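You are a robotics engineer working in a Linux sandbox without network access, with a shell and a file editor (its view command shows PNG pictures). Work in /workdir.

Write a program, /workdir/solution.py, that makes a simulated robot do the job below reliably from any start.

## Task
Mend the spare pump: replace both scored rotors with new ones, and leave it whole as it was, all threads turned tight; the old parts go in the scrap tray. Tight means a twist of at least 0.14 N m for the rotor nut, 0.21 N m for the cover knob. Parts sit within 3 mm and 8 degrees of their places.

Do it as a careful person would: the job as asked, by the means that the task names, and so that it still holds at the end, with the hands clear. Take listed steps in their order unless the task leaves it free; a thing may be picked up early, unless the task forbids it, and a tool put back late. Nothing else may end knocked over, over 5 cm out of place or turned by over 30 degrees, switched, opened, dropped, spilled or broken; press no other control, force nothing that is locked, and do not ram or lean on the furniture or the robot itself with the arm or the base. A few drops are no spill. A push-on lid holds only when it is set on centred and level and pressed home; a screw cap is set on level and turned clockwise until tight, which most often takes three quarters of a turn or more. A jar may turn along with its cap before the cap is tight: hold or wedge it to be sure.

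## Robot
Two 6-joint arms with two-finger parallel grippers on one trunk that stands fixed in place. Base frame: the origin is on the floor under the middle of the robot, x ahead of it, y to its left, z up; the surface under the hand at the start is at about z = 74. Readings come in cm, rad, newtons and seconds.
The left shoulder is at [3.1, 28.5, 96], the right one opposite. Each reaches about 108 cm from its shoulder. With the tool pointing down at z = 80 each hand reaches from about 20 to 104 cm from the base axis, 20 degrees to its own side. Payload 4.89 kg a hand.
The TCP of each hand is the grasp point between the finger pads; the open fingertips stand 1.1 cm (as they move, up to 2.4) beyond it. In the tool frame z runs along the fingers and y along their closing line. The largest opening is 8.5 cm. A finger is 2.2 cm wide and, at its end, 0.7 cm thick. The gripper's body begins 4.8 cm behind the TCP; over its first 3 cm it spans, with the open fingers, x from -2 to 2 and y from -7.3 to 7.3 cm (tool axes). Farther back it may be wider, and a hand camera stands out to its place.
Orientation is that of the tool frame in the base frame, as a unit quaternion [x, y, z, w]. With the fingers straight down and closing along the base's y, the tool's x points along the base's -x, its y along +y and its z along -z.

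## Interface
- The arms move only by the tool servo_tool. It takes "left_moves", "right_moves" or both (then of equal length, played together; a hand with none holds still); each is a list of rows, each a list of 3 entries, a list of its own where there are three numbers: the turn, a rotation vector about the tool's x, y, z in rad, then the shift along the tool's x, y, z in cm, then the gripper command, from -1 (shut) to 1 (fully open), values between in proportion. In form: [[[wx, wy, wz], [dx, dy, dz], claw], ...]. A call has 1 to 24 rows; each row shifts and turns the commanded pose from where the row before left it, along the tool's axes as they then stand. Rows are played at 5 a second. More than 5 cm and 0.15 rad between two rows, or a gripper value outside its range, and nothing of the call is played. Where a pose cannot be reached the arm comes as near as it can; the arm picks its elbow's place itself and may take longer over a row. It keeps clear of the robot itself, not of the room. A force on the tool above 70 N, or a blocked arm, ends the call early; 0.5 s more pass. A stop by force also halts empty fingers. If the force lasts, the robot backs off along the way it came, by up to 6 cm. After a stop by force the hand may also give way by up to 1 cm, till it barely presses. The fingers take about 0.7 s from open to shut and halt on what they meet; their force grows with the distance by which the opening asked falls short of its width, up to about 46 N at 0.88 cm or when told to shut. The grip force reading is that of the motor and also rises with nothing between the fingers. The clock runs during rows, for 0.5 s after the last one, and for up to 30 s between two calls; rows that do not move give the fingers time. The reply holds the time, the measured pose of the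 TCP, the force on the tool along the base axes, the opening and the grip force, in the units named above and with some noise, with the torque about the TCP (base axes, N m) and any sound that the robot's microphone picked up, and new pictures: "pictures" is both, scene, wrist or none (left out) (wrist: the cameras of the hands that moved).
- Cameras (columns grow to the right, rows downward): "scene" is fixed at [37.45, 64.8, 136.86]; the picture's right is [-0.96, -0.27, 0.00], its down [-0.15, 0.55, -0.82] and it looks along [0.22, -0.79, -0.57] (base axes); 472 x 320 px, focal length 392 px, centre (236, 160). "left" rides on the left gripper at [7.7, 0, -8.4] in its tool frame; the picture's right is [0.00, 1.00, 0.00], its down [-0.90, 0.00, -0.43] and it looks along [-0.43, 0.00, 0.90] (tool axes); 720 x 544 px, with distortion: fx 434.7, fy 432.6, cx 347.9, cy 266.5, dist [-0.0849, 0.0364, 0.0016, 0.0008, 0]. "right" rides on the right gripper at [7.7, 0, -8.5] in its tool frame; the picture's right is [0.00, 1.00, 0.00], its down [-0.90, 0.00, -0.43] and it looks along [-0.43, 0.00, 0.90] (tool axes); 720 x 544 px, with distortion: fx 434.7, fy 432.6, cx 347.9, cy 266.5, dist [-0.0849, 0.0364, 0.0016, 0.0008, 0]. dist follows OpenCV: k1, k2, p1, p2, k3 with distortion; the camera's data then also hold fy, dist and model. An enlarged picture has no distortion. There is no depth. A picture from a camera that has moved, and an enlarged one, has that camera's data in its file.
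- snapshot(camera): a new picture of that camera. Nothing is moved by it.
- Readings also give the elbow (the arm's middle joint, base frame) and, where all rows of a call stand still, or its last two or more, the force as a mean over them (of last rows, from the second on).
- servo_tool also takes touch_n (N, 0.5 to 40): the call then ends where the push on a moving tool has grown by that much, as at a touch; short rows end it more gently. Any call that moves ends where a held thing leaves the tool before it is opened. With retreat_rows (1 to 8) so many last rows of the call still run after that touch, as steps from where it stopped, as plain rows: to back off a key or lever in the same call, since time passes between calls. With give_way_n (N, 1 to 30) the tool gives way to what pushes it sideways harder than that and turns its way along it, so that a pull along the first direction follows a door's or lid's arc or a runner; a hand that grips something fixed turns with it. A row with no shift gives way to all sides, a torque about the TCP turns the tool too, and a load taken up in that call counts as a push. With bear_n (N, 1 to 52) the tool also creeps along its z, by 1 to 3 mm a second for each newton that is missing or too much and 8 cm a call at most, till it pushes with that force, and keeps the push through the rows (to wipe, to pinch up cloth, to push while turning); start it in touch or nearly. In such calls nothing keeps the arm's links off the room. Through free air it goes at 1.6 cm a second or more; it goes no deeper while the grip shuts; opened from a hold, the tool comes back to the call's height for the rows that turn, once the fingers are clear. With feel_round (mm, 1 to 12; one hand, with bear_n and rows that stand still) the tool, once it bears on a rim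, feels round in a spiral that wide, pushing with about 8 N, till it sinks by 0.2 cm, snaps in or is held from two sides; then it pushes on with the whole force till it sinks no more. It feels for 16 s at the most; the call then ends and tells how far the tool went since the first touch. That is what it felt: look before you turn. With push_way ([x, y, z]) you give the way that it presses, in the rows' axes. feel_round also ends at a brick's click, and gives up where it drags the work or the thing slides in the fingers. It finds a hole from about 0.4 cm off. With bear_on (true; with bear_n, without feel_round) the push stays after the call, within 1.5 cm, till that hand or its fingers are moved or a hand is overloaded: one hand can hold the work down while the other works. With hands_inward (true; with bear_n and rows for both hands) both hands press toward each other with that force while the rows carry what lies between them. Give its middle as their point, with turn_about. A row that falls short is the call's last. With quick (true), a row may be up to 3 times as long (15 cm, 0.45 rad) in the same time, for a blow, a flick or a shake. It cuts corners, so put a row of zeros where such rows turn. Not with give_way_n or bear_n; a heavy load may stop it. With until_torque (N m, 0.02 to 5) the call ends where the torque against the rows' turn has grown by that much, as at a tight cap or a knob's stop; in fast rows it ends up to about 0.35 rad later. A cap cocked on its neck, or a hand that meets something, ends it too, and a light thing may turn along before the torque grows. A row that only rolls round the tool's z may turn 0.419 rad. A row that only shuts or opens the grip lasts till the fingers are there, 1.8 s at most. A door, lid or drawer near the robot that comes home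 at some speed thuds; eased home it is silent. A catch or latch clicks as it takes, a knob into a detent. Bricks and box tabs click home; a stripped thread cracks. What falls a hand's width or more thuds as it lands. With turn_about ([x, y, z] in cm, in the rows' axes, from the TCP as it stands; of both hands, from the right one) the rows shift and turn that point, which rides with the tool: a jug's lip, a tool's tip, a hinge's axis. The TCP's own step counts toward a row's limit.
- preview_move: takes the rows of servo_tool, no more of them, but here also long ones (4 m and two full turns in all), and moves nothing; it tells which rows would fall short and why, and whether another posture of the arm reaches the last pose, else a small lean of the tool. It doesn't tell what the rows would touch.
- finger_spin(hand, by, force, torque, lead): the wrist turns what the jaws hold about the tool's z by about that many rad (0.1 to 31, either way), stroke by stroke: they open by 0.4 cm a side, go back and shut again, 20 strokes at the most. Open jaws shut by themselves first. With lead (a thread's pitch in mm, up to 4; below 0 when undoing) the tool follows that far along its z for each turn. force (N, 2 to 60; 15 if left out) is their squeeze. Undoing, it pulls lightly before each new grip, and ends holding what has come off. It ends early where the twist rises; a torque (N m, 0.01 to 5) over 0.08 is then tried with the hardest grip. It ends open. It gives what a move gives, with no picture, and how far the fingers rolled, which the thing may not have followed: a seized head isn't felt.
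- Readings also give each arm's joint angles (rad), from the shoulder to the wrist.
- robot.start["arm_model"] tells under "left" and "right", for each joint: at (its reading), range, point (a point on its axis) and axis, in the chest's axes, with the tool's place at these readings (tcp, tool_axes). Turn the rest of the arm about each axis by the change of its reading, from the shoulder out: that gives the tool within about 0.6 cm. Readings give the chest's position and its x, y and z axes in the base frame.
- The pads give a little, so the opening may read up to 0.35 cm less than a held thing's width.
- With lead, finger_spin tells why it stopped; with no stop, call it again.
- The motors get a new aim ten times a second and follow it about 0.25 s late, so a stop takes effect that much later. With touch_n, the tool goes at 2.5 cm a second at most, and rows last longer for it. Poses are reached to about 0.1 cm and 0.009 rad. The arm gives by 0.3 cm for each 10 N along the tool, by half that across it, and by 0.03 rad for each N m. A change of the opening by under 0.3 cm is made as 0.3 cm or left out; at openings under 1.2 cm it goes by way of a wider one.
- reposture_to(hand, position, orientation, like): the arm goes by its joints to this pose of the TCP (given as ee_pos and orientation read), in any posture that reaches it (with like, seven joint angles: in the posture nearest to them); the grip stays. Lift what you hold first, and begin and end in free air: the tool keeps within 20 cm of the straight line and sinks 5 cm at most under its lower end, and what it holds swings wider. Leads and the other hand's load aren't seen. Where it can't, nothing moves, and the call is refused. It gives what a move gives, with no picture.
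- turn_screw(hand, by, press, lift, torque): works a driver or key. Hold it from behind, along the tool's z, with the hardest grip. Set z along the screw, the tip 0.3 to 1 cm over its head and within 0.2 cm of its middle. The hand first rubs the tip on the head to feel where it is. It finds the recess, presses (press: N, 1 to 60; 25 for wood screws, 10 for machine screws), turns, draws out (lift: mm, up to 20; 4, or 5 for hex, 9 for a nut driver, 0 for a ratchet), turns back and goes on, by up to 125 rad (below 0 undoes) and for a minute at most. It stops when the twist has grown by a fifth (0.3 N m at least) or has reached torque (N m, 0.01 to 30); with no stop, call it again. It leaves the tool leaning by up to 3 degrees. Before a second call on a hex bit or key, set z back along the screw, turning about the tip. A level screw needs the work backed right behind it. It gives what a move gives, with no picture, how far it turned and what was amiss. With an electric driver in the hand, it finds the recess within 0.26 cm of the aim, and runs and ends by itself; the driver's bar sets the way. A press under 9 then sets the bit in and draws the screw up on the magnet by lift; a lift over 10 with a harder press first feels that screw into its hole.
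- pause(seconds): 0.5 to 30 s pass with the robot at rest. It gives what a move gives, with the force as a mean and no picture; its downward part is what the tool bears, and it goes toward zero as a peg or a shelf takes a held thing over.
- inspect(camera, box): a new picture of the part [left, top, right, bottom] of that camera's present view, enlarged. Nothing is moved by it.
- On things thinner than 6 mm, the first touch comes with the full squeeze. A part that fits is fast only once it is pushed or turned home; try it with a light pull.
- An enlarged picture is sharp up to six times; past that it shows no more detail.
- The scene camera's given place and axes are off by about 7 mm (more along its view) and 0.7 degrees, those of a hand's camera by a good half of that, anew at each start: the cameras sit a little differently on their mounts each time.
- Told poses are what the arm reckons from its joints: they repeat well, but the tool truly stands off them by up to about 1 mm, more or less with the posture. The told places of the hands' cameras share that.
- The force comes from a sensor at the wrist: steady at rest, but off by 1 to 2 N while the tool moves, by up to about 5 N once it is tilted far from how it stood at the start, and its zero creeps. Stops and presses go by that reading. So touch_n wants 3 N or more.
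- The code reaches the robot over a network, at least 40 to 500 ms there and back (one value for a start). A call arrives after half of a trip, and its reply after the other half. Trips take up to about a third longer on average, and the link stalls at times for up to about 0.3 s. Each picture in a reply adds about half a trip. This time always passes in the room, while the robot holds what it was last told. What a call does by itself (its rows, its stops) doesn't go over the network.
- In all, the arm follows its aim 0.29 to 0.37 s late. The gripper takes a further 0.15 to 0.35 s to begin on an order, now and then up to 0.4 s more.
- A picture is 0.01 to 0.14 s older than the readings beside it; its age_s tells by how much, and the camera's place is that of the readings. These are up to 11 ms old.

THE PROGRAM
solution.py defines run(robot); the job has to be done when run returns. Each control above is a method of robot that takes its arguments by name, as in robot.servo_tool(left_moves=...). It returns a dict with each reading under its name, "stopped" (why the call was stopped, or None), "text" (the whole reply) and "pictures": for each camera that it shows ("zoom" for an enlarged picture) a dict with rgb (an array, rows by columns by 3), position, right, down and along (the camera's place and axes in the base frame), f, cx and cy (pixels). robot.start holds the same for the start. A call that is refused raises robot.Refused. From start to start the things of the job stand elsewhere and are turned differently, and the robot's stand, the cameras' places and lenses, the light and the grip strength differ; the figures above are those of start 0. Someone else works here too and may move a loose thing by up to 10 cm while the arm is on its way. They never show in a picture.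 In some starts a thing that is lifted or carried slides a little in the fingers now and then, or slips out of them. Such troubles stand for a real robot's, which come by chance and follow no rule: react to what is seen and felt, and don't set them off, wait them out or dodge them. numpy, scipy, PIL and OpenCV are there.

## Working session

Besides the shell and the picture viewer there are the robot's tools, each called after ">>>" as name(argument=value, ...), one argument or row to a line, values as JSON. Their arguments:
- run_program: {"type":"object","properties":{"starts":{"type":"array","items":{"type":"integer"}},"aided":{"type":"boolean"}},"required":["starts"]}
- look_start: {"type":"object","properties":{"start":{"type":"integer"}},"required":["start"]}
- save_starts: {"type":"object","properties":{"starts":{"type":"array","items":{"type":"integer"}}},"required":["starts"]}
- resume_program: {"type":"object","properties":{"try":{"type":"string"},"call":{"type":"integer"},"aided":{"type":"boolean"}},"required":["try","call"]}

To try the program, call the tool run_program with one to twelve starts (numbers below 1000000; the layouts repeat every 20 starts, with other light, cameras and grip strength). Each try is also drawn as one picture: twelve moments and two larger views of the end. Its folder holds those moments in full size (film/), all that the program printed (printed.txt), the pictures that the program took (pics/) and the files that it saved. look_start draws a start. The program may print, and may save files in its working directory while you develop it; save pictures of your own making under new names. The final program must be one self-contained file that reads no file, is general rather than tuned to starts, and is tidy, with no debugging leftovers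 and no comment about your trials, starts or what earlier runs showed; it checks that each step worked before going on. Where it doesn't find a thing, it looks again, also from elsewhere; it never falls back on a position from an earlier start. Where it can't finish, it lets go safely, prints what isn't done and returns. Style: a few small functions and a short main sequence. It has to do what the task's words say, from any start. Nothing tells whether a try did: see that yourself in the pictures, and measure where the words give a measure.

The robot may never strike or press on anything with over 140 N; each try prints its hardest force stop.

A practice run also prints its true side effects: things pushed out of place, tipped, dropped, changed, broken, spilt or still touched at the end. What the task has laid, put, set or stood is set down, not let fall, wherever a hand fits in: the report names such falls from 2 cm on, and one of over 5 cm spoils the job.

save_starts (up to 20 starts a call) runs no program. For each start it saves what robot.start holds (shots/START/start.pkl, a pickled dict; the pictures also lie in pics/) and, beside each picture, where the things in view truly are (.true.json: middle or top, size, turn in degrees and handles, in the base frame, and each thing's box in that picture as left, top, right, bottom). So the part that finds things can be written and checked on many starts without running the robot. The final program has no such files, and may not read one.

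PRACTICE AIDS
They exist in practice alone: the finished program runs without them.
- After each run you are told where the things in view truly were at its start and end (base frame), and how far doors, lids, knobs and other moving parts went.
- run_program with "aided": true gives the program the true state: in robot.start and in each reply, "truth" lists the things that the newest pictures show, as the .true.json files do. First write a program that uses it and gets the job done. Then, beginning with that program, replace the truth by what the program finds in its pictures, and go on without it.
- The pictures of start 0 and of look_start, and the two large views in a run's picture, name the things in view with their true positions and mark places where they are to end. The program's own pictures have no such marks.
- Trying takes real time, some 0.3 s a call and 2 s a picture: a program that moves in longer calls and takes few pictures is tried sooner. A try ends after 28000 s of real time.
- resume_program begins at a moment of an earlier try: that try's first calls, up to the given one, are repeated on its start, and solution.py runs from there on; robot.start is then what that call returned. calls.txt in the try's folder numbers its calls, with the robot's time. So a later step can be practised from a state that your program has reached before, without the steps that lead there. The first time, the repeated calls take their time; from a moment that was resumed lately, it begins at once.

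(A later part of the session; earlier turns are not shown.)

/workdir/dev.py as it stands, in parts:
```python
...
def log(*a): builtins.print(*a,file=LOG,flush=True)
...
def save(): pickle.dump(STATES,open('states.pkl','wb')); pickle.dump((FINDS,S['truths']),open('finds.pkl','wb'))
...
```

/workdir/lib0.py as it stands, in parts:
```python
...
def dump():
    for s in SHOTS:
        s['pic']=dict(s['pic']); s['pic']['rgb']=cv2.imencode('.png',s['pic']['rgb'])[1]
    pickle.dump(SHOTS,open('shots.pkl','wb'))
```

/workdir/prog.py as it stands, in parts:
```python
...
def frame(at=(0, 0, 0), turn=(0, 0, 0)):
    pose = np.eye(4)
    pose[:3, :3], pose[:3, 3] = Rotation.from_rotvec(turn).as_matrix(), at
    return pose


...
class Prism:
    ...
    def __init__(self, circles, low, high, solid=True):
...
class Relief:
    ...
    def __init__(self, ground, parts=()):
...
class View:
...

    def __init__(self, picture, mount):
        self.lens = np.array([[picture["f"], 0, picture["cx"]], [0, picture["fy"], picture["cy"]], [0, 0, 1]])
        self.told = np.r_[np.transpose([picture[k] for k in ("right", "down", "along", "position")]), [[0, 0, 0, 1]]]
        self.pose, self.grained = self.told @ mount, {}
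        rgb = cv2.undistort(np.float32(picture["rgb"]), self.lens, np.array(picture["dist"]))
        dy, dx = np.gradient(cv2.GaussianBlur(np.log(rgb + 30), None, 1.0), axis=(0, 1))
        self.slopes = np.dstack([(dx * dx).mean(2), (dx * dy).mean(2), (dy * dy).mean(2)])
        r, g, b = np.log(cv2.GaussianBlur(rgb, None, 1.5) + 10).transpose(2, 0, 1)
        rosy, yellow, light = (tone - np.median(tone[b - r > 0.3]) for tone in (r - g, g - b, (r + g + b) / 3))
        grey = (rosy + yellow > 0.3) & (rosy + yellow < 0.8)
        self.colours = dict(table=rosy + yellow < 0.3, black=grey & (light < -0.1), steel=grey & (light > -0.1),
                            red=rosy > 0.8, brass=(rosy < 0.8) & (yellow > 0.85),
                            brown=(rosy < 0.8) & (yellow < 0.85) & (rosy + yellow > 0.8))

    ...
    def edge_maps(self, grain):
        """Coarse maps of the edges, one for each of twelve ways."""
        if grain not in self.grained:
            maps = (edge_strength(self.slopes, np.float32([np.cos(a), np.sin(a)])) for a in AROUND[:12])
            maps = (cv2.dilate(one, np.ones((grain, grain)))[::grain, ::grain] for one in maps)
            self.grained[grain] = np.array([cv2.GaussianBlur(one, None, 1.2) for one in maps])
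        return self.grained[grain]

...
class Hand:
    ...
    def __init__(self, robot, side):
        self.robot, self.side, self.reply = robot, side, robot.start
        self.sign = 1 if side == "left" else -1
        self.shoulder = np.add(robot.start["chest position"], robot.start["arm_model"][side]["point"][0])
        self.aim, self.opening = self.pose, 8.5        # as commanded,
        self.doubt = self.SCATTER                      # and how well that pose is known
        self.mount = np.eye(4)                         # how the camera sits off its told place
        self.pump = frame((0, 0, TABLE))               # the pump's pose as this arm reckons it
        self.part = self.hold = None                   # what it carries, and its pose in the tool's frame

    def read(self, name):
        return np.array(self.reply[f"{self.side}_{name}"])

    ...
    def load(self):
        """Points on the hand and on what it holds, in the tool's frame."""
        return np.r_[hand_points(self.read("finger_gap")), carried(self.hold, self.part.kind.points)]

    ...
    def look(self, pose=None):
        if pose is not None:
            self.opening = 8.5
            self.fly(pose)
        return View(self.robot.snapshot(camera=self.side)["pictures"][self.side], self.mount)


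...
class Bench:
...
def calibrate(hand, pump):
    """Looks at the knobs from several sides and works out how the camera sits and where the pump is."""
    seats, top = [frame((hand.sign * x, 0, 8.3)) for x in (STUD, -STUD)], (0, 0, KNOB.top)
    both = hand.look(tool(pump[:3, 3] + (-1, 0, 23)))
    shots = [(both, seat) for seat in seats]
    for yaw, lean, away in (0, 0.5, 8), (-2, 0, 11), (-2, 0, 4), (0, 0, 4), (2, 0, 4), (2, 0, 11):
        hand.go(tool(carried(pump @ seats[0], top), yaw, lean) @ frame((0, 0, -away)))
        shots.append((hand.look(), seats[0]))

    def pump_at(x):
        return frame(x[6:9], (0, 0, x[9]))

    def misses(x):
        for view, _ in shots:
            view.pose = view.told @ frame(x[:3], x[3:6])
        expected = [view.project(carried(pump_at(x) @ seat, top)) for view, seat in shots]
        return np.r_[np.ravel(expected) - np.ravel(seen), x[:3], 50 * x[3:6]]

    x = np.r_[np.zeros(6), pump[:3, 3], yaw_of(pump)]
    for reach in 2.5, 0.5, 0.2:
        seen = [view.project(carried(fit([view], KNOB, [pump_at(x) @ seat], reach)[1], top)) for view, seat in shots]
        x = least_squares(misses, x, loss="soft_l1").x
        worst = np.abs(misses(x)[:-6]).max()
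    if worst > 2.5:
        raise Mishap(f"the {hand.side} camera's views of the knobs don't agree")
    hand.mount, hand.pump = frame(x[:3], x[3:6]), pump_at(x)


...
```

```bash
cd /workdir && cat dev.py && cat lg.sh sh.py mont.py && cat solution.py && ls runs | tail -20
```

```text
"""Practice wrapper: logs everything prog.py does into log.txt; prints only a short digest."""
import sys, inspect, pickle, traceback, builtins, time, os, resource
import numpy as np, cv2
import prog as P
np.set_printoptions(precision=2,suppress=True,linewidth=220,legacy='1.25')
LOG=open('log.txt','w'); DIG=[]; S=dict(n=0,t=0,truth=[],bench=None,hook=None,tag='',truths={})
NAME={'cover':'pump cover'}
def log(*a): builtins.print(*a,file=LOG,flush=True)
def dig(*a):
    s=f"[{S['n']} {S['t']:.0f}s] "+' '.join(map(str,a)); DIG.append(s); log('##',s)
P.print=dig
def chain():
    f=inspect.currentframe(); c=[]
    while f:
        if f.f_code.co_filename.endswith('prog.py') and f.f_code.co_name not in('run','persist','play','<listcomp>','<genexpr>'): c.append(f.f_code.co_name)
        f=f.f_back
    return '>'.join(c[::-1][-3:])
def ps(p): return f"{p[:3,3]} y{np.degrees(P.yaw_of(p)):.1f} t{np.degrees(P.tilt_of(p)):.1f}"
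def true_of(kind,pose):
    T=[t for t in S['truth'] if t['name']==NAME.get(kind.name,kind.name) and 'centre' in t]
    if not T: return ''
    mid=P.carried(pose,kind.middle)
    t=min(T,key=lambda t:np.linalg.norm(t['centre']-mid))
    return f"| d{mid-t['centre']} dy{np.degrees(P.wrap(P.yaw_of(pose)+np.pi/2*(kind.shape is P.LOBES)-np.radians(t['yaw']),np.pi)) if not kind.pitch else 0:.0f} T{t['tilt']}"
class Robot:
    def __init__(s,r): s.r=r; s.start=r.start; s.Refused=r.Refused
    def __getattr__(s,name):
        def call(**kw):
            if S['hook']: kw=S['hook'](name,kw) or kw
            r=getattr(s.r,name)(**kw); S['n']+=1; S['t']=r.get('time_s',S['t'])
            if r.get('truth'):
                S['truth']=r['truth']
                if name=='snapshot': S['truths'][S['n']]=r['truth']
            if name=='servo_tool':
                side='left' if 'left_moves' in kw else 'right'
                p=P.frame(r[side+'_ee_pos'],P.Rotation.from_quat(r[side+'_orientation']).as_rotvec())
                h=[h for h in S['bench'].hands if h.side==side][0]
                o={k:v for k,v in kw.items() if not k.endswith('moves') and k!='pictures'}
                extra=[l[:150] for l in r['text'].split('\n') if not l.startswith(('time_s','left_','right_','chest','left joints','right joints','stopped'))]
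                log(f"{S['n']:3d} {S['t']:6.1f} {side[0]} {chain()} x{len(kw[side+'_moves'])} {p[:3,3]} y{np.degrees(P.yaw_of(p)):.1f} t{180-np.degrees(P.tilt_of(p)):.1f} e{p[:3,3]-h.aim[:3,3]} F{np.array(r[side+'_force'])} Tz{r[side+'_ft_torque'][2]} g{r[side+'_finger_gap']} w{r[side+'_joint angles'][6]:.2f}",o or '',(r['stopped'] or '')[15:110],extra or '')
            else: log(f"{S['n']:3d} {S['t']:6.1f} {name} {kw if name!='preview_move' else ''} {chain()}")
            return r
        return call
def wrap_fn(owner,name,after):
    f=getattr(owner,name)
    def g(*a,**k):
        r=f(*a,**k); after(r,*a,**k); return r
    g.__name__=name; setattr(owner,name,g)
def fitlog(r,vs,kind,*a,**k):
    if 'calibrate' in chain() or r[0]<0.3 and 'recognise' in chain(): return
    log(f"      fit{len(vs)} {kind.name} {r[0]:.2f} c{np.mean([v.shares(kind,r[1]) for v in vs],0)} {ps(r[1])} {true_of(kind,r[1])}")
wrap_fn(P,'fit',fitlog)
wrap_fn(P.Bench,'__init__',lambda r,b,*a: S.update(bench=b))
def cal(r,h,*a):
    log('      mount',h.side,h.mount[:3,3].round(3).tolist(),P.rotvec(h.mount).round(5).tolist(),'pump',ps(h.pump))
wrap_fn(P,'calibrate',cal)
def state(b):
    return dict(hands=[{k:v for k,v in h.__dict__.items() if k not in('robot','reply','part')}|dict(part=b.parts.index(h.part) if h.part else None) for h in b.hands],
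        parts=[{k:v for k,v in p.__dict__.items() if k!='kind'} for p in b.parts],other={k:np.uint8(v) for k,v in b.__dict__.items() if k=='clutter'})
def restore(b,st):
    for h,d in zip(b.hands,st['hands']): h.__dict__.update(d); h.part=b.parts[d['part']] if d['part'] is not None else None
    for p,d in zip(b.parts,st['parts']): p.__dict__.update(d)
    b.__dict__.update(st['other'])
STATES={}; FINDS=[]
find0=P.Bench.find
def find(b,h,p):
    if not p.seated: FINDS.append((S['n'],b.parts.index(p),b.hands.index(h),pickle.loads(pickle.dumps(state(b)|dict(other={})))))
    find0(b,h,p)
    if not p.seated: log('      found',p.kind.name,ps(p.pose),true_of(p.kind,p.pose))
P.Bench.find=find
persist0=P.persist
def save(): pickle.dump(STATES,open('states.pkl','wb')); pickle.dump((FINDS,S['truths']),open('finds.pkl','wb'))
def persist(b,step,p=None):
    name=step.__name__+(f' {b.parts.index(p)}' if p else '')
    if S.get('skip'):
        if name!=S['skip']: return True
        S['skip']=None; restore(b,S['state'])
    if S.get('stop')==name: raise SystemExit
    log('=====',name,p.kind.name if p else '','after call',S['n']); STATES[name]=(S['n'],pickle.loads(pickle.dumps(state(b)))); S['tag']=name; save()
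    return persist0(b,step,p)
P.persist=persist
def resume(run,name):
    n,S['state']=pickle.load(open(f'/workdir/runs/{run}/states.pkl','rb'))[name]; S['skip']=name; S['n']=n
def run(robot,body=None):
    t=time.process_time()
    try: (body or P.run)(Robot(robot)); dig('END')
    except BaseException as e: log(traceback.format_exc()); dig('EXC in',S['tag'],repr(e)[:200])
    save()
    builtins.print('\n'.join(d[:170] for d in DIG[-14:]),f'cpu {time.process_time()-t:.0f} mem {resource.getrusage(0).ru_maxrss>>10}')
#!/bin/bash
# lg.sh run from to  : compact log between calls
awk -v a=$2 -v b=$3 '{n=$1+0; if ($1 ~ /^[0-9]+$/) cur=n; if (cur>=a && cur<=b) print}' runs/$1/log.txt | sed 's/take_off>//; s/put_on>//; s/pull>//; s/fetch>//; s/(left hand): //; s/(right hand): //; s/the force on the tool changed by as much as.*/TOUCH/; s/  */ /g' | cut -c1-${4:-200}
import pickle,cv2,numpy as np
def load(p):
    S=pickle.load(open(p if p.endswith('.pkl') else f'runs/{p}/shots.pkl','rb'))
    for s in S:
        s['pic']['rgb']=cv2.imdecode(s['pic']['rgb'],cv2.IMREAD_COLOR)
    return S

import json
def pic(run,n,side='right'):
    f=f'runs/{run}/pics/{n:03d}_{side}'
    d=json.load(open(f+'.json')); d['rgb']=cv2.imread(f+'.png')[:,:,::-1].copy(); return d

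import glob,os,re
def pics(run):
    """call number -> (file index, side)"""
    fs=[os.path.basename(f)[:-4] for f in glob.glob(f'runs/{run}/pics/*.png')]
    fs=sorted((int(f.split('_')[0]),f.split('_')[1]) for f in fs if not f.startswith('000'))
    ns=[int(l.split()[0]) for l in open(f'runs/{run}/log.txt') if re.match(r' *\d+ +\d+\.\d snapshot',l)]
    return dict(zip(ns,fs[len(fs)-len(ns):]))
import sys,cv2,numpy as np,os
def mont(files,out,cols=2,scale=1.0,rot=False):
    ims=[]
    for f in files:
        m=cv2.imread(f) if isinstance(f,str) else f
        if rot: m=m[::-1,::-1].copy()
        if scale!=1: m=cv2.resize(m,None,fx=scale,fy=scale,interpolation=cv2.INTER_AREA if scale<1 else cv2.INTER_CUBIC)
        if isinstance(f,str): cv2.putText(m,os.path.basename(f)[:-4],(4,16),0,0.55,(0,255,255),1,cv2.LINE_AA)
        ims.append(m)
    H=max(m.shape[0] for m in ims);W=max(m.shape[1] for m in ims)
    rows=(len(ims)+cols-1)//cols
    o=np.zeros((rows*H,cols*W,3),np.uint8)
    for i,m in enumerate(ims): o[i//cols*H:i//cols*H+m.shape[0],i%cols*W:i%cols*W+m.shape[1]]=m
    cv2.imwrite(out,o)
if __name__=='__main__':
    mont(sys.argv[5:],sys.argv[1],int(sys.argv[2]),float(sys.argv[3]),sys.argv[4]=='r')
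import sys; sys.path.insert(0,'/workdir')
import dev, prog as P, numpy as np
np.set_printoptions(precision=3,suppress=True,linewidth=220)
def body(robot):
    b=P.Bench(robot)
    for h in b.hands:
        b.use(h)
        for at in (71,0,97),(60,h.sign*20,85):
          for yaw in 0,1.57,2.6,-1.57:
            h.fly(P.tool(at,yaw)); 
            if at[2]<90: h.go(P.tool(at,yaw))
            before=h.pose
            r=robot.snapshot(camera=h.side); pic=r['pictures'][h.side]
            told=np.r_[np.transpose([pic[k] for k in ("right","down","along","position")]),[[0,0,0,1]]]
            has=h.side+'_ee_pos' in r
            if has: h.reply=r
            rel=np.linalg.inv(h.pose)@told
            print(h.side,at,yaw,has,(h.pose-before)[:3,3],'rel',rel[:3,3],P.rotvec(rel).round(4).tolist(),'base',h.pose[:3,:3]@(rel[:3,3]-(7.7,0,-8.45)), h.read('orientation').tolist() if yaw==2.6 else '')
    print(r['text'][:600])
def run(robot): dev.run(robot,body)
011_start10
011_start12
011_start15
011_start3
011_start7
012_start10
012_start3
012_start4
013_start0
013_start10
013_start15
013_start3
013_start4
013_start6
014_start0
014_start10
014_start15
014_start3
015_start0
015_start15
```

```bash
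cd /workdir && cat runs/015_start0/printed.txt | cut -c1-200 | head -60; cat runs/015_start15/printed.txt | cut -c1-200 | head -20; cat t32.py; ls shots | head -30
```

```text
left (71, 0, 97) 0 False [0. 0. 0.] rel [ 7.74  0.05 -8.45] [-0.35, -0.3461, 1.5423] base [-0.04  0.05  0.  ] 
left (71, 0, 97) 1.57 False [0. 0. 0.] rel [ 7.6   0.06 -8.45] [-0.3516, -0.3505, 1.5422] base [-0.06  0.1   0.  ] 
left (71, 0, 97) 2.6 False [0. 0. 0.] rel [ 7.602 -0.038 -8.436] [-0.3488, -0.3531, 1.5413] base [-0.065  0.082 -0.014] [0.964, -0.266, 0.0, 0.001]
left (71, 0, 97) -1.57 False [0. 0. 0.] rel [ 7.728 -0.05  -8.451] [-0.347, -0.3479, 1.5427] base [-0.05   0.028  0.001] 
left (60, 20, 85) 0 False [0. 0. 0.] rel [ 7.703  0.056 -8.476] [-0.3514, -0.345, 1.5421] base [-0.003  0.056  0.025] 
left (60, 20, 85) 1.57 False [0. 0. 0.] rel [ 7.628  0.041 -8.471] [-0.352, -0.3502, 1.5415] base [-0.041  0.072  0.021] 
left (60, 20, 85) 2.6 False [0. 0. 0.] rel [ 7.579 -0.041 -8.513] [-0.3468, -0.35, 1.5408] base [-0.083  0.097  0.063] [0.963, -0.269, -0.001, -0.002]
left (60, 20, 85) -1.57 False [0. 0. 0.] rel [ 7.778 -0.051 -8.481] [-0.3461, -0.348, 1.5413] base [-0.051  0.078  0.031] 
right (71, 0, 97) 0 False [0. 0. 0.] rel [ 7.73  0.03 -8.36] [-0.3504, -0.3459, 1.5424] base [-0.03  0.03 -0.09] 
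right (71, 0, 97) 1.57 False [0. 0. 0.] rel [ 7.668  0.07  -8.381] [-0.3511, -0.3501, 1.5419] base [-0.07   0.032 -0.069] 
right (71, 0, 97) 2.6 False [0. 0. 0.] rel [ 7.637  0.053 -8.381] [-0.3478, -0.3531, 1.5419] base [-0.081 -0.013 -0.069] [0.964, -0.266, -0.001, 0.001]
right (71, 0, 97) -1.57 False [0. 0. 0.] rel [ 7.634 -0.053 -8.392] [-0.3456, -0.3457, 1.5405] base [-0.054 -0.066 -0.057] 
right (60, -20, 85) 0 False [0. 0. 0.] rel [ 7.713 -0.037 -8.365] [-0.3503, -0.3461, 1.5418] base [-0.013 -0.037 -0.085] 
right (60, -20, 85) 1.57 False [0. 0. 0.] rel [ 7.696  0.06  -8.342] [-0.351, -0.3509, 1.5421] base [-0.06   0.004 -0.108] 
right (60, -20, 85) 2.6 False [0. 0. 0.] rel [ 7.665  0.034 -8.374] [-0.3502, -0.3511, 1.5418] base [-0.047 -0.01  -0.077] [0.964, -0.267, 0.001, -0.002]
right (60, -20, 85) -1.57 False [0. 0. 0.] rel [ 7.704 -0.042 -8.383] [-0.3457, -0.3455, 1.5425] base [-0.042  0.004 -0.067] 
taken
[42 73s] END cpu 0 mem 107
left (71, 0, 97) 0 False [0. 0. 0.] rel [ 7.8   0.04 -8.49] [-0.3485, -0.3477, 1.5426] base [-0.1   0.04  0.04] 
left (71, 0, 97) 1.57 False [0. 0. 0.] rel [ 7.73  0.06 -8.45] [-0.3508, -0.3486, 1.5429] base [-0.06 -0.03  0.  ] 
left (71, 0, 97) 2.6 False [0. 0. 0.] rel [ 7.669  0.04  -8.416] [-0.3502, -0.3515, 1.5417] base [-0.048 -0.019 -0.034] [0.963, -0.268, 0.0, 0.001]
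left (71, 0, 97) -1.57 False [0. 0. 0.] rel [ 7.758 -0.04  -8.431] [-0.348, -0.3501, 1.5431] base [-0.04   0.058 -0.019] 
left (60, 20, 85) 0 False [0. 0. 0.] rel [ 7.807  0.039 -8.454] [-0.3489, -0.3472, 1.542] base [-0.107  0.039  0.005] 
left (60, 20, 85) 1.57 False [0. 0. 0.] rel [ 7.7    0.078 -8.45 ] [-0.349, -0.3488, 1.5423] base [-0.078 -0.     0.   ] 
left (60, 20, 85) 2.6 False [0. 0. 0.] rel [ 7.681  0.023 -8.44 ] [-0.3501, -0.35, 1.5427] base [-0.028 -0.01  -0.01 ] [0.964, -0.266, 0.002, 0.0]
left (60, 20, 85) -1.57 False [0. 0. 0.] rel [ 7.768 -0.058 -8.451] [-0.3474, -0.349, 1.5422] base [-0.058  0.068  0.001] 
right (71, 0, 97) 0 False [0. 0. 0.] rel [ 7.75  -0.003 -8.34 ] [-0.3483, -0.3472, 1.543] base [-0.05  -0.003 -0.11 ] 
right (71, 0, 97) 1.57 False [0. 0. 0.] rel [ 7.718  0.045 -8.361] [-0.3498, -0.3493, 1.5422] base [-0.046 -0.018 -0.089] 
right (71, 0, 97) 2.6 False [0. 0. 0.] rel [ 7.681  0.055 -8.369] [-0.3489, -0.3494, 1.5423] base [-0.045 -0.038 -0.081] [0.964, -0.267, -0.001, -0.001]
right (71, 0, 97) -1.57 False [0. 0. 0.] rel [ 7.643 -0.026 -8.353] [-0.3469, -0.348, 1.5426] base [-0.026 -0.058 -0.096] 
right (60, -20, 85) 0 False [0. 0. 0.] rel [ 7.733 -0.053 -8.356] [-0.3484, -0.3478, 1.5413] base [-0.033 -0.053 -0.095] 
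right (60, -20, 85) 1.57 False [0. 0. 0.] rel [ 7.698  0.062 -8.311] [-0.35, -0.3492, 1.5422] base [-0.062  0.002 -0.139] 
right (60, -20, 85) 2.6 False [0. 0. 0.] rel [ 7.654  0.058 -8.336] [-0.3503, -0.3507, 1.5407] base [-0.07  -0.026 -0.114] [0.963, -0.269, 0.0, 0.001]
right (60, -20, 85) -1.57 False [0. 0. 0.] rel [ 7.662 -0.055 -8.359] [-0.3481, -0.3474, 1.5413] base [-0.055 -0.038 -0.091] 
taken
[41 65s] END cpu 0 mem 107
import prog as P, numpy as np, json, glob, re, os,sys,sh
np.set_printoptions(precision=3,suppress=True,linewidth=200)
for run in sys.argv[1:]:
    L={int(l.split()[0]):l for l in open(f'runs/{run}/log.txt') if re.match(r' *\d+ +\d+\.\d',l)}
    print(run)
    for n,(i,side) in list(sh.pics(run).items())[6:24]:
        d=json.load(open(f'runs/{run}/pics/{i:03d}_{side}.json')); told=np.r_[np.transpose([d[k] for k in ("right","down","along","position")]),[[0,0,0,1]]]
        ee=np.array(re.search(r'\[([^\]]*)\]',L[n-1]).group(1).split(),float)
        print(n,side,re.search(r' y\S+ t\S+',L[n-1]).group(0),P.carried(np.linalg.inv(told),ee))
0
1
10
11
12
13
14
15
16
17
18
19
2
3
4
5
6
7
8
9
```

```bash
cd /workdir && python - <<'E'
s=open('prog.py').read()
s=s.replace('''    def __init__(self, picture, mount):
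        self.lens = np.array([[picture["f"], 0, picture["cx"]], [0, picture["fy"], picture["cy"]], [0, 0, 1]])
        self.told = np.r_[np.transpose([picture[k] for k in ("right", "down", "along", "position")]), [[0, 0, 0, 1]]]
        self.pose, self.grained = self.told @ mount, {}
''','''    def __init__(self, picture, pose):
        self.lens = np.array([[picture["f"], 0, picture["cx"]], [0, picture["fy"], picture["cy"]], [0, 0, 1]])
        self.pose, self.grained = pose, {}
''')
s=s.replace('''        self.mount = np.eye(4)                         # how the camera sits off its told place
''','''        camera = [robot.start["pictures"][side][name] for name in ("right", "down", "along", "position")]
        self.mount = inv(self.pose) @ np.r_[np.transpose(camera), [[0, 0, 0, 1]]]   # the camera in the tool's frame
''')
s=s.replace('''["pictures"][self.side], self.mount)''','''["pictures"][self.side], self.pose @ self.mount)''')
s=s.replace('''        shots.append((hand.look(), seats[0]))

''','''        shots.append((hand.look(), seats[0]))
    told = {view: view.pose for view, _ in shots}

''')
s=s.replace('''        for view, _ in shots:
            view.pose = view.told @ frame(x[:3], x[3:6])
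''','''        for view, pose in told.items():
            view.pose = pose @ frame(x[:3], x[3:6])
''')
s=s.replace('''hand.mount, hand.pump = frame(x[:3], x[3:6]), pump_at(x)''','''hand.mount, hand.pump = hand.mount @ frame(x[:3], x[3:6]), pump_at(x)''')
open('prog.py','w').write(s)
d=open('dev.py').read()
d=d.replace('''            else: log(f"{S['n']:3d}''','''            else:
                if name=='snapshot':
                    h=[h for h in S['bench'].hands if h.side==kw['camera']][0]; POSES[S['n']]=(h.pose,h.mount)
                log(f"{S['n']:3d}''')
d=d.replace("NAME={","POSES={}\nNAME={")
d=d.replace("def save(): ","def save(): pickle.dump(POSES,open('poses.pkl','wb')); ")
d=d.replace('''def cal(r,h,*a):
''','''ls0=P.least_squares
def ls(f,x,**k):
    r=ls0(f,x,**k); m=f(r.x)[:-6]; S['cal']=f'rms {np.sqrt((m*m).mean()):.2f} worst {np.abs(m).max():.2f} x {r.x[:3]} {r.x[3:6]*1000}'; return r
P.least_squares=ls
def cal(r,h,*a):
    log('      calres',S['cal'])
''')
open('dev.py','w').write(d)
E
cat > solution.py <<'E'
import sys; sys.path.insert(0,'/workdir')
import dev
dev.S['stop']='take_off 8'
run=dev.run
E
grep -n "told" prog.py; grep -h "mount" runs/014_*/log.txt; python -c "
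import pickle
s=pickle.load(open('shots/0/start.pkl','rb')); print(s.keys()); print(s['pictures']['left'].keys()); print(s['text'][:1500])"
```

```text
614:    told = {view: view.pose for view, _ in shots}
620:        for view, pose in told.items():
      mount right [0.308, 0.399, 0.223] [0.00026, 0.00406, 0.00257] pump [71.38  0.59 73.84] y90.2 t0.0
      mount left [-0.033, -0.092, -0.41] [-0.00594, -0.00292, 0.00915] pump [71.43  0.62 73.97] y89.6 t0.0
346  858.5 l put_on>screw_on>stroke x16 [71.62  2.77 85.71] y-2.8 t0.5 e[ 0.18 -0.1   0.1 ] F[-0.7  0.2 -0.6] Tz-0.14 g2.21 w0.32 {'until_torque': 0.1} 9 (left hand): the torque grew by the amount asked; the commanded pose is now the measured one 
390  980.9 r put_on>screw_on>stroke x16 [71.44 -1.73 85.56] y30.6 t0.1 e[ 0.06 -0.07  0.08] F[ 0.1 -0.8  0.3] Tz-0.18 g2.21 w-0.16 {'until_torque': 0.1} 10 (right hand): the torque grew by the amount asked; the commanded pose is now the measured on 
454 1143.3 l put_on>screw_on>stroke x16 [71.57  7.27 87.72] y-25.4 t0.1 e[ 0.09 -0.15  0.08] F[-1.5  0.1 -0.7] Tz-0.39 g2.88 w-0.14 {'until_torque': 0.1} 11 (left hand): the torque grew by the amount asked; the commanded pose is now the measured one 
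493 1259.1 r put_on>screw_on>stroke x16 [71.44 -6.26 87.52] y7.2 t0.1 e[ 0.03 -0.04  0.02] F[0.8 0.5 0.6] Tz-0.09 g2.88 w0.20 {'until_torque': 0.1} 11 (right hand): the torque grew by the amount asked; the commanded pose is now the measured on 
      mount right [0.092, 0.142, -0.6] [-0.00044, 0.01407, -0.00395] pump [81.46 -4.44 73.86] y89.9 t0.0
      mount left [-0.231, 0.112, 0.243] [-0.00304, -0.00047, -0.0027] pump [81.5  -4.47 74.02] y90.2 t0.0
360  793.9 r put_on>screw_on>stroke x16 [81.51 -2.22 85.54] y32.0 t0.0 e[ 0.04 -0.04  0.04] F[ 0.9 -0.3 -0.3] Tz-0.11 g2.21 w-0.23 {'until_torque': 0.1} 10 (right hand): the torque grew by the amount asked; the commanded pose is now the measured on 
403  905.6 r put_on>screw_on>stroke x16 [81.45 -6.73 85.52] y146.8 t0.1 e[-0.01 -0.04  0.12] F[-0.3  0.8  0.2] Tz-0.13 g2.21 w-2.29 {'until_torque': 0.1} 5 (right hand): the torque grew by the amount asked; the commanded pose is now the measured one 
461 1047.3 l put_on>screw_on>stroke x16 [81.45  2.27 87.77] y-24.2 t0.3 e[-0.01 -0.06  0.08] F[-2.7 -0.1  0.7] Tz-0.16 g2.88 w-0.10 {'until_torque': 0.1} 11 (left hand): the torque grew by the amount asked; the commanded pose is now the measured one 
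502 1159.6 r put_on>screw_on>stroke x16 [ 81.54 -11.27  87.65] y10.3 t0.1 e[ 0.08 -0.03  0.12] F[ 0.6 -1.2  0.8] Tz-0.15 g2.88 w0.04 {'until_torque': 0.1} 10 (right hand): the torque grew by the amount asked; the commanded pose is now the measured on 
      mount right [-0.115, -0.038, -0.365] [-0.00385, 0.00367, -0.00172] pump [81.4   0.48 73.81] y90.2 t0.0
      mount left [-0.081, 0.499, 0.045] [-0.00377, -0.00392, 0.0035] pump [81.41  0.5  73.97] y90.0 t0.0
363  850.6 l put_on>screw_on>stroke x16 [81.51  2.7  85.63] y-9.8 t0.3 e[ 0.11 -0.05  0.03] F[-1.8  1.4 -1.2] Tz-0.17 g2.2 w0.15 {'until_torque': 0.1} 10 (left hand): the torque grew by the amount asked; the commanded pose is now the measured one 
405  966.5 r put_on>screw_on>stroke x16 [81.46 -1.74 85.51] y28.1 t0.1 e[0.05 0.03 0.06] F[-2.4 -1.4  0. ] Tz-0.13 g2.2 w-0.16 {'until_torque': 0.1} 10 (right hand): the torque grew by the amount asked; the commanded pose is now the measured on 
468 1128.6 l put_on>screw_on>stroke x16 [81.47  7.27 87.71] y-22.7 t0.4 e[ 0.07 -0.03  0.07] F[-2.5  2.5 -0.9] Tz-0.17 g2.89 w-0.13 {'until_torque': 0.1} 10 (left hand): the torque grew by the amount asked; the commanded pose is now the measured one 
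508 1261.1 r put_on>screw_on>stroke x16 [81.46 -6.3  87.51] y11.4 t0.3 e[0.04 0.02 0.03] F[-1.1 -0.9  0.9] Tz-0.14 g2.89 w0.08 {'until_torque': 0.1} 10 (right hand): the torque grew by the amount asked; the commanded pose is now the measured on 
      mount right [-0.111, 0.024, 0.814] [0.00091, 0.00174, -0.00511] pump [76.48  0.5  73.99] y90.3 t0.0
      mount left [-0.235, 0.416, -0.052] [-0.00392, -9e-05, 0.00138] pump [76.46  0.54 73.95] y89.7 t0.0
353  850.5 l put_on>screw_on>stroke x16 [76.51  2.75 85.64] y-10.1 t0.2 e[ 0.04 -0.04  0.05] F[0.2 0.3 0.7] Tz-0.23 g2.2 w0.16 {'until_torque': 0.1} 10 (left hand): the torque grew by the amount asked; the commanded pose is now the measured one 
396  966.7 r put_on>screw_on>stroke x16 [76.56 -1.77 85.69] y25.3 t0.0 e[ 0.06 -0.03  0.07] F[-1.9 -0.5  1.7] Tz-0.07 g2.2 w-0.09 {'until_torque': 0.1} 10 (right hand): the torque grew by the amount asked; the commanded pose is now the measured on 
455 1116.4 l put_on>screw_on>stroke x16 [76.51  7.28 87.7 ] y-29.4 t0.2 e[ 0.01 -0.05  0.08] F[ 0.4 -0.2  0.4] Tz0.06 g2.88 w-0.23 {'until_torque': 0.1} 11 (left hand): the torque grew by the amount asked; the commanded pose is now the measured one 
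502 1241.1 r put_on>screw_on>stroke x16 [76.6  -6.31 87.73] y13.3 t0.4 e[ 0.09 -0.01  0.07] F[-0.4  1.6 -0.7] Tz-0.14 g2.88 w0.07 {'until_torque': 0.1} 10 (right hand): the torque grew by the amount asked; the commanded pose is now the measured on 
dict_keys(['stopped', 'text', 'time_s', 'left_ee_pos', 'left_orientation', 'left_force', 'left_ft_torque', 'left_finger_gap', 'left_grip_force', 'left_joint angles', 'left_elbow', 'right_ee_pos', 'right_orientation', 'right_force', 'right_ft_torque', 'right_finger_gap', 'right_grip_force', 'right_joint angles', 'right_elbow', 'chest position', 'chest axes', 'pictures', 'arm_model'])
dict_keys(['position', 'right', 'down', 'along', 'f', 'cx', 'cy', 'fy', 'dist', 'model', 'age_s', 'rgb'])
time_s: 0.0
left_ee_pos: [53.09, 18.04, 113.26]
left_orientation: [0.0, 1.0, 0.0, 0.0]
left_force: [0.2, -0.1, 0.0]
left_ft_torque: [0.02, 0.03, -0.01]
left_finger_gap: 8.51
left_grip_force: 0.1
left_joint angles: [0.215, 0.045, 0.0, 1.552, 1.597, 1.571, 0.215]
left_elbow: [7.71, 40.9, 138.5]
right_ee_pos: [52.03, -29.54, 112.52]
right_orientation: [0.0, 1.0, 0.0, 0.0]
right_force: [-0.1, 0.1, 0.1]
right_ft_torque: [-0.01, -0.01, 0.01]
right_finger_gap: 8.51
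right_grip_force: 0.1
right_joint angles: [-0.021, -0.08, 0.0, 1.693, 1.613, 1.571, -0.021]
right_elbow: [2.6, -41.18, 138.38]
chest position: [-0.0, -0.0, 96.01]
chest axes: [[1.0, -0.0002, 0.0], [0.0002, 1.0, 0.0], [0.0, 0.0, 1.0]]
```

>>> run_program(
  starts=[0,15],
  aided=true,
)

```text
start 0: the program ran to its end; ended at 64 s after 43 calls; force stops 0; side effects: none; picture: runs/016_start0/film.png
truly, at the start (base frame, cm): new rotor middle [49.4, 18.1, 75.8], turned -159.0 degrees; new rotor middle [68.9, 14.5, 75.8], turned -166.0 degrees; pump cover middle [71.5, 0.5, 83.3], turned -90.0 degrees; cover knob middle [71.5, 7.3, 84.5], turned -90.0 degrees; cover knob middle [71.5, -6.3, 84.5], turned -90.0 degrees; scrap tray top [67.4, -28.2, 74.4], turned -117.0 degrees; scrap tray middle [67.4, -28.2, 75.5], turned -117.0 degrees
truly, at the end (base frame, cm): new rotor middle [49.4, 18.1, 75.8], turned -159.0 degrees; new rotor middle [68.9, 14.5, 75.8], turned -166.0 degrees; pump cover middle [71.5, 0.5, 83.3], turned -90.0 degrees; cover knob middle [71.5, 7.3, 84.5], turned -90.0 degrees; cover knob middle [71.5, -6.3, 84.5], turned -90.0 degrees; scrap tray top [67.4, -28.2, 74.4], turned -117.0 degrees; pump leaflet middle [93.8, 5.0, 87.3], turned -85.0 degrees; scrap tray middle [67.4, -28.2, 75.5], turned -117.0 degrees
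[43 64s] EXC in get_bearings SystemExit() cpu 20 mem 508

start 15: the program ran to its end; ended at 58 s after 42 calls; force stops 0; side effects: none; picture: runs/016_start15/film.png
truly, at the start (base frame, cm): new rotor middle [72.0, 2.4, 75.8], turned 92.0 degrees; new rotor middle [75.8, 19.9, 75.8], turned -29.0 degrees; pump cover middle [81.5, 0.5, 83.3], turned -90.0 degrees; cover knob middle [81.5, 7.3, 84.5], turned -90.0 degrees; cover knob middle [81.5, -6.3, 84.5], turned -90.0 degrees; scrap tray top [79.1, -36.3, 74.4], turned -97.0 degrees; scrap tray middle [79.1, -36.3, 75.5], turned -97.0 degrees
truly, at the end (base frame, cm): new rotor middle [72.0, 2.4, 75.8], turned 92.0 degrees; new rotor middle [75.8, 19.9, 75.8], turned -29.0 degrees; pump cover middle [81.5, 0.5, 83.3], turned -90.0 degrees; cover knob middle [81.5, 7.3, 84.5], turned -90.0 degrees; scrap tray top [79.1, -36.3, 74.4], turned -97.0 degrees; pump leaflet middle [105.6, -7.4, 87.3], turned -83.0 degrees; scrap tray middle [79.1, -36.3, 75.5], turned -97.0 degrees
[42 58s] EXC in get_bearings SystemExit() cpu 18 mem 510
```

```bash
cd /workdir && grep -hE "mount|calres" runs/016_*/log.txt; grep -h "fit" runs/016_start0/log.txt | head -20
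```

```text
      calres rms 0.30 worst 0.70 x [0.25 0.54 0.13] [3.09 4.69 2.9 ]
      mount right [7.185, 0.241, -8.476] [-0.35294, -0.33999, 1.5438] pump [71.43  0.55 73.96] y90.2 t0.0
      calres rms 0.16 worst 0.31 x [-0.13 -0.01 -0.49] [-7.31 -2.09  5.16]
      mount left [7.95, -0.088, -8.9] [-0.35572, -0.35349, 1.5464] pump [71.5   0.5  74.07] y89.9 t0.0
      calres rms 0.18 worst 0.50 x [-0.05  0.04 -0.46] [-7.55  0.74  1.19]
      mount right [7.891, -0.095, -8.792] [-0.35569, -0.35087, 1.54172] pump [81.49  0.5  73.98] y89.9 t0.0
      calres rms 0.20 worst 0.59 x [-0.12  0.58  0.11] [-3.79 -2.78  2.11]
      mount left [7.241, -0.099, -8.604] [-0.34973, -0.35256, 1.54462] pump [81.51  0.45 73.96] y90.0 t0.0
      fit1 cover knob 0.06 c[0.35 0.16] [34.27  2.11 82.3 ] y1.8 t0.0 | d[-37.23  -5.19   0.05] dy0 T0
      fit1 cover knob 0.68 c[0.7  0.04] [71.09  7.7  82.3 ] y-5.6 t0.0 | d[-0.41  0.4   0.05] dy0 T0
      fit1 cover knob 0.24 c[0.36 0.  ] [71.5  -5.59 82.3 ] y0.9 t0.0 | d[0.   0.71 0.05] dy0 T0
      fit1 cover knob 0.69 c[0.85 0.  ] [71.37  7.71 82.3 ] y0.0 t0.0 | d[-0.13  0.41  0.05] dy0 T0
      fit1 cover knob 0.34 c[0.33 0.49] [86.2   9.84 82.3 ] y-0.0 t0.0 | d[14.7   2.54  0.05] dy0 T0
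      fit1 cover knob 0.29 c[0.21 0.44] [87.11  9.44 82.3 ] y2.4 t0.0 | d[15.61  2.14  0.05] dy0 T0
      fit1 cover knob 0.28 c[0.18 0.02] [91.1  16.29 82.3 ] y5.1 t0.0 | d[19.6   8.99  0.05] dy0 T0
      fit1 cover knob 0.24 c[0.12 0.  ] [83.42 17.19 82.3 ] y-3.5 t0.0 | d[11.92  9.89  0.05] dy0 T0
      fit1 cover knob 0.29 c[0.08 0.15] [79.85 23.15 82.3 ] y-2.7 t0.0 | d[ 8.35 15.85  0.05] dy0 T0
      fit1 cover knob 0.31 c[0.22 0.14] [86.91 24.29 82.3 ] y-1.1 t0.0 | d[15.41 16.99  0.05] dy0 T0
      fit1 cover knob 0.31 c[0.22 0.13] [87.   24.32 82.3 ] y-0.3 t0.0 | d[15.5  17.02  0.05] dy0 T0
      fit1 cover knob 0.26 c[0.1  0.35] [ 98.09 -23.81  82.3 ] y-2.7 t0.0 | d[ 26.59 -17.51   0.05] dy0 T0
      fit1 cover knob 0.31 c[0.45 0.33] [85.62 -9.85 82.3 ] y-3.3 t0.0 | d[14.12 -3.55  0.05] dy0 T0
      fit1 cover knob 0.63 c[0.8 0. ] [71.49 -5.95 82.3 ] y3.7 t0.0 | d[-0.01  0.35  0.05] dy0 T0
      fit1 cover knob 0.28 c[0.21 0.02] [86.03 -1.92 82.3 ] y-1.8 t0.0 | d[14.53  4.38  0.05] dy0 T0
      fit1 cover knob 0.27 c[0.53 0.4 ] [82.55  6.62 82.3 ] y-4.7 t0.0 | d[11.05 -0.68  0.05] dy0 T0
      fit1 cover knob 0.27 c[0.14 0.26] [86.16  5.57 82.3 ] y4.7 t0.0 | d[14.66 -1.73  0.05] dy0 T0
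      fit1 cover knob 0.26 c[0.27 0.35] [85.64  8.13 82.3 ] y2.1 t0.0 | d[14.14  0.83  0.05] dy0 T0
      fit1 cover knob 0.29 c[0.39 0.26] [85.23  9.77 82.3 ] y-3.2 t0.0 | d[13.73  2.47  0.05] dy0 T0
      fit1 cover knob 0.71 c[0.87 0.  ] [71.42  7.42 82.3 ] y-5.0 t0.0 | d[-0.08  0.12  0.05] dy0 T0
```

```bash
cd /workdir && python - <<'E'
s=open('prog.py').read()
s=s.replace('''self.grained[grain] = np.array([cv2.GaussianBlur(one, None, 1.2) for one in maps])''','''self.grained[grain] = np.uint8([255 * cv2.GaussianBlur(one, None, 1.2) for one in maps])''')
open('prog.py','w').write(s)
E
cat > solution.py <<'E'
import sys; sys.path.insert(0,'/workdir')
import dev
run=dev.run
E
(for i in $(seq 1 200); do echo $(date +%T) $(free -m | sed -n 2p) $(pgrep -c python); sleep 30; done > mem.log 2>&1 &)
```

```text
(no output)
```

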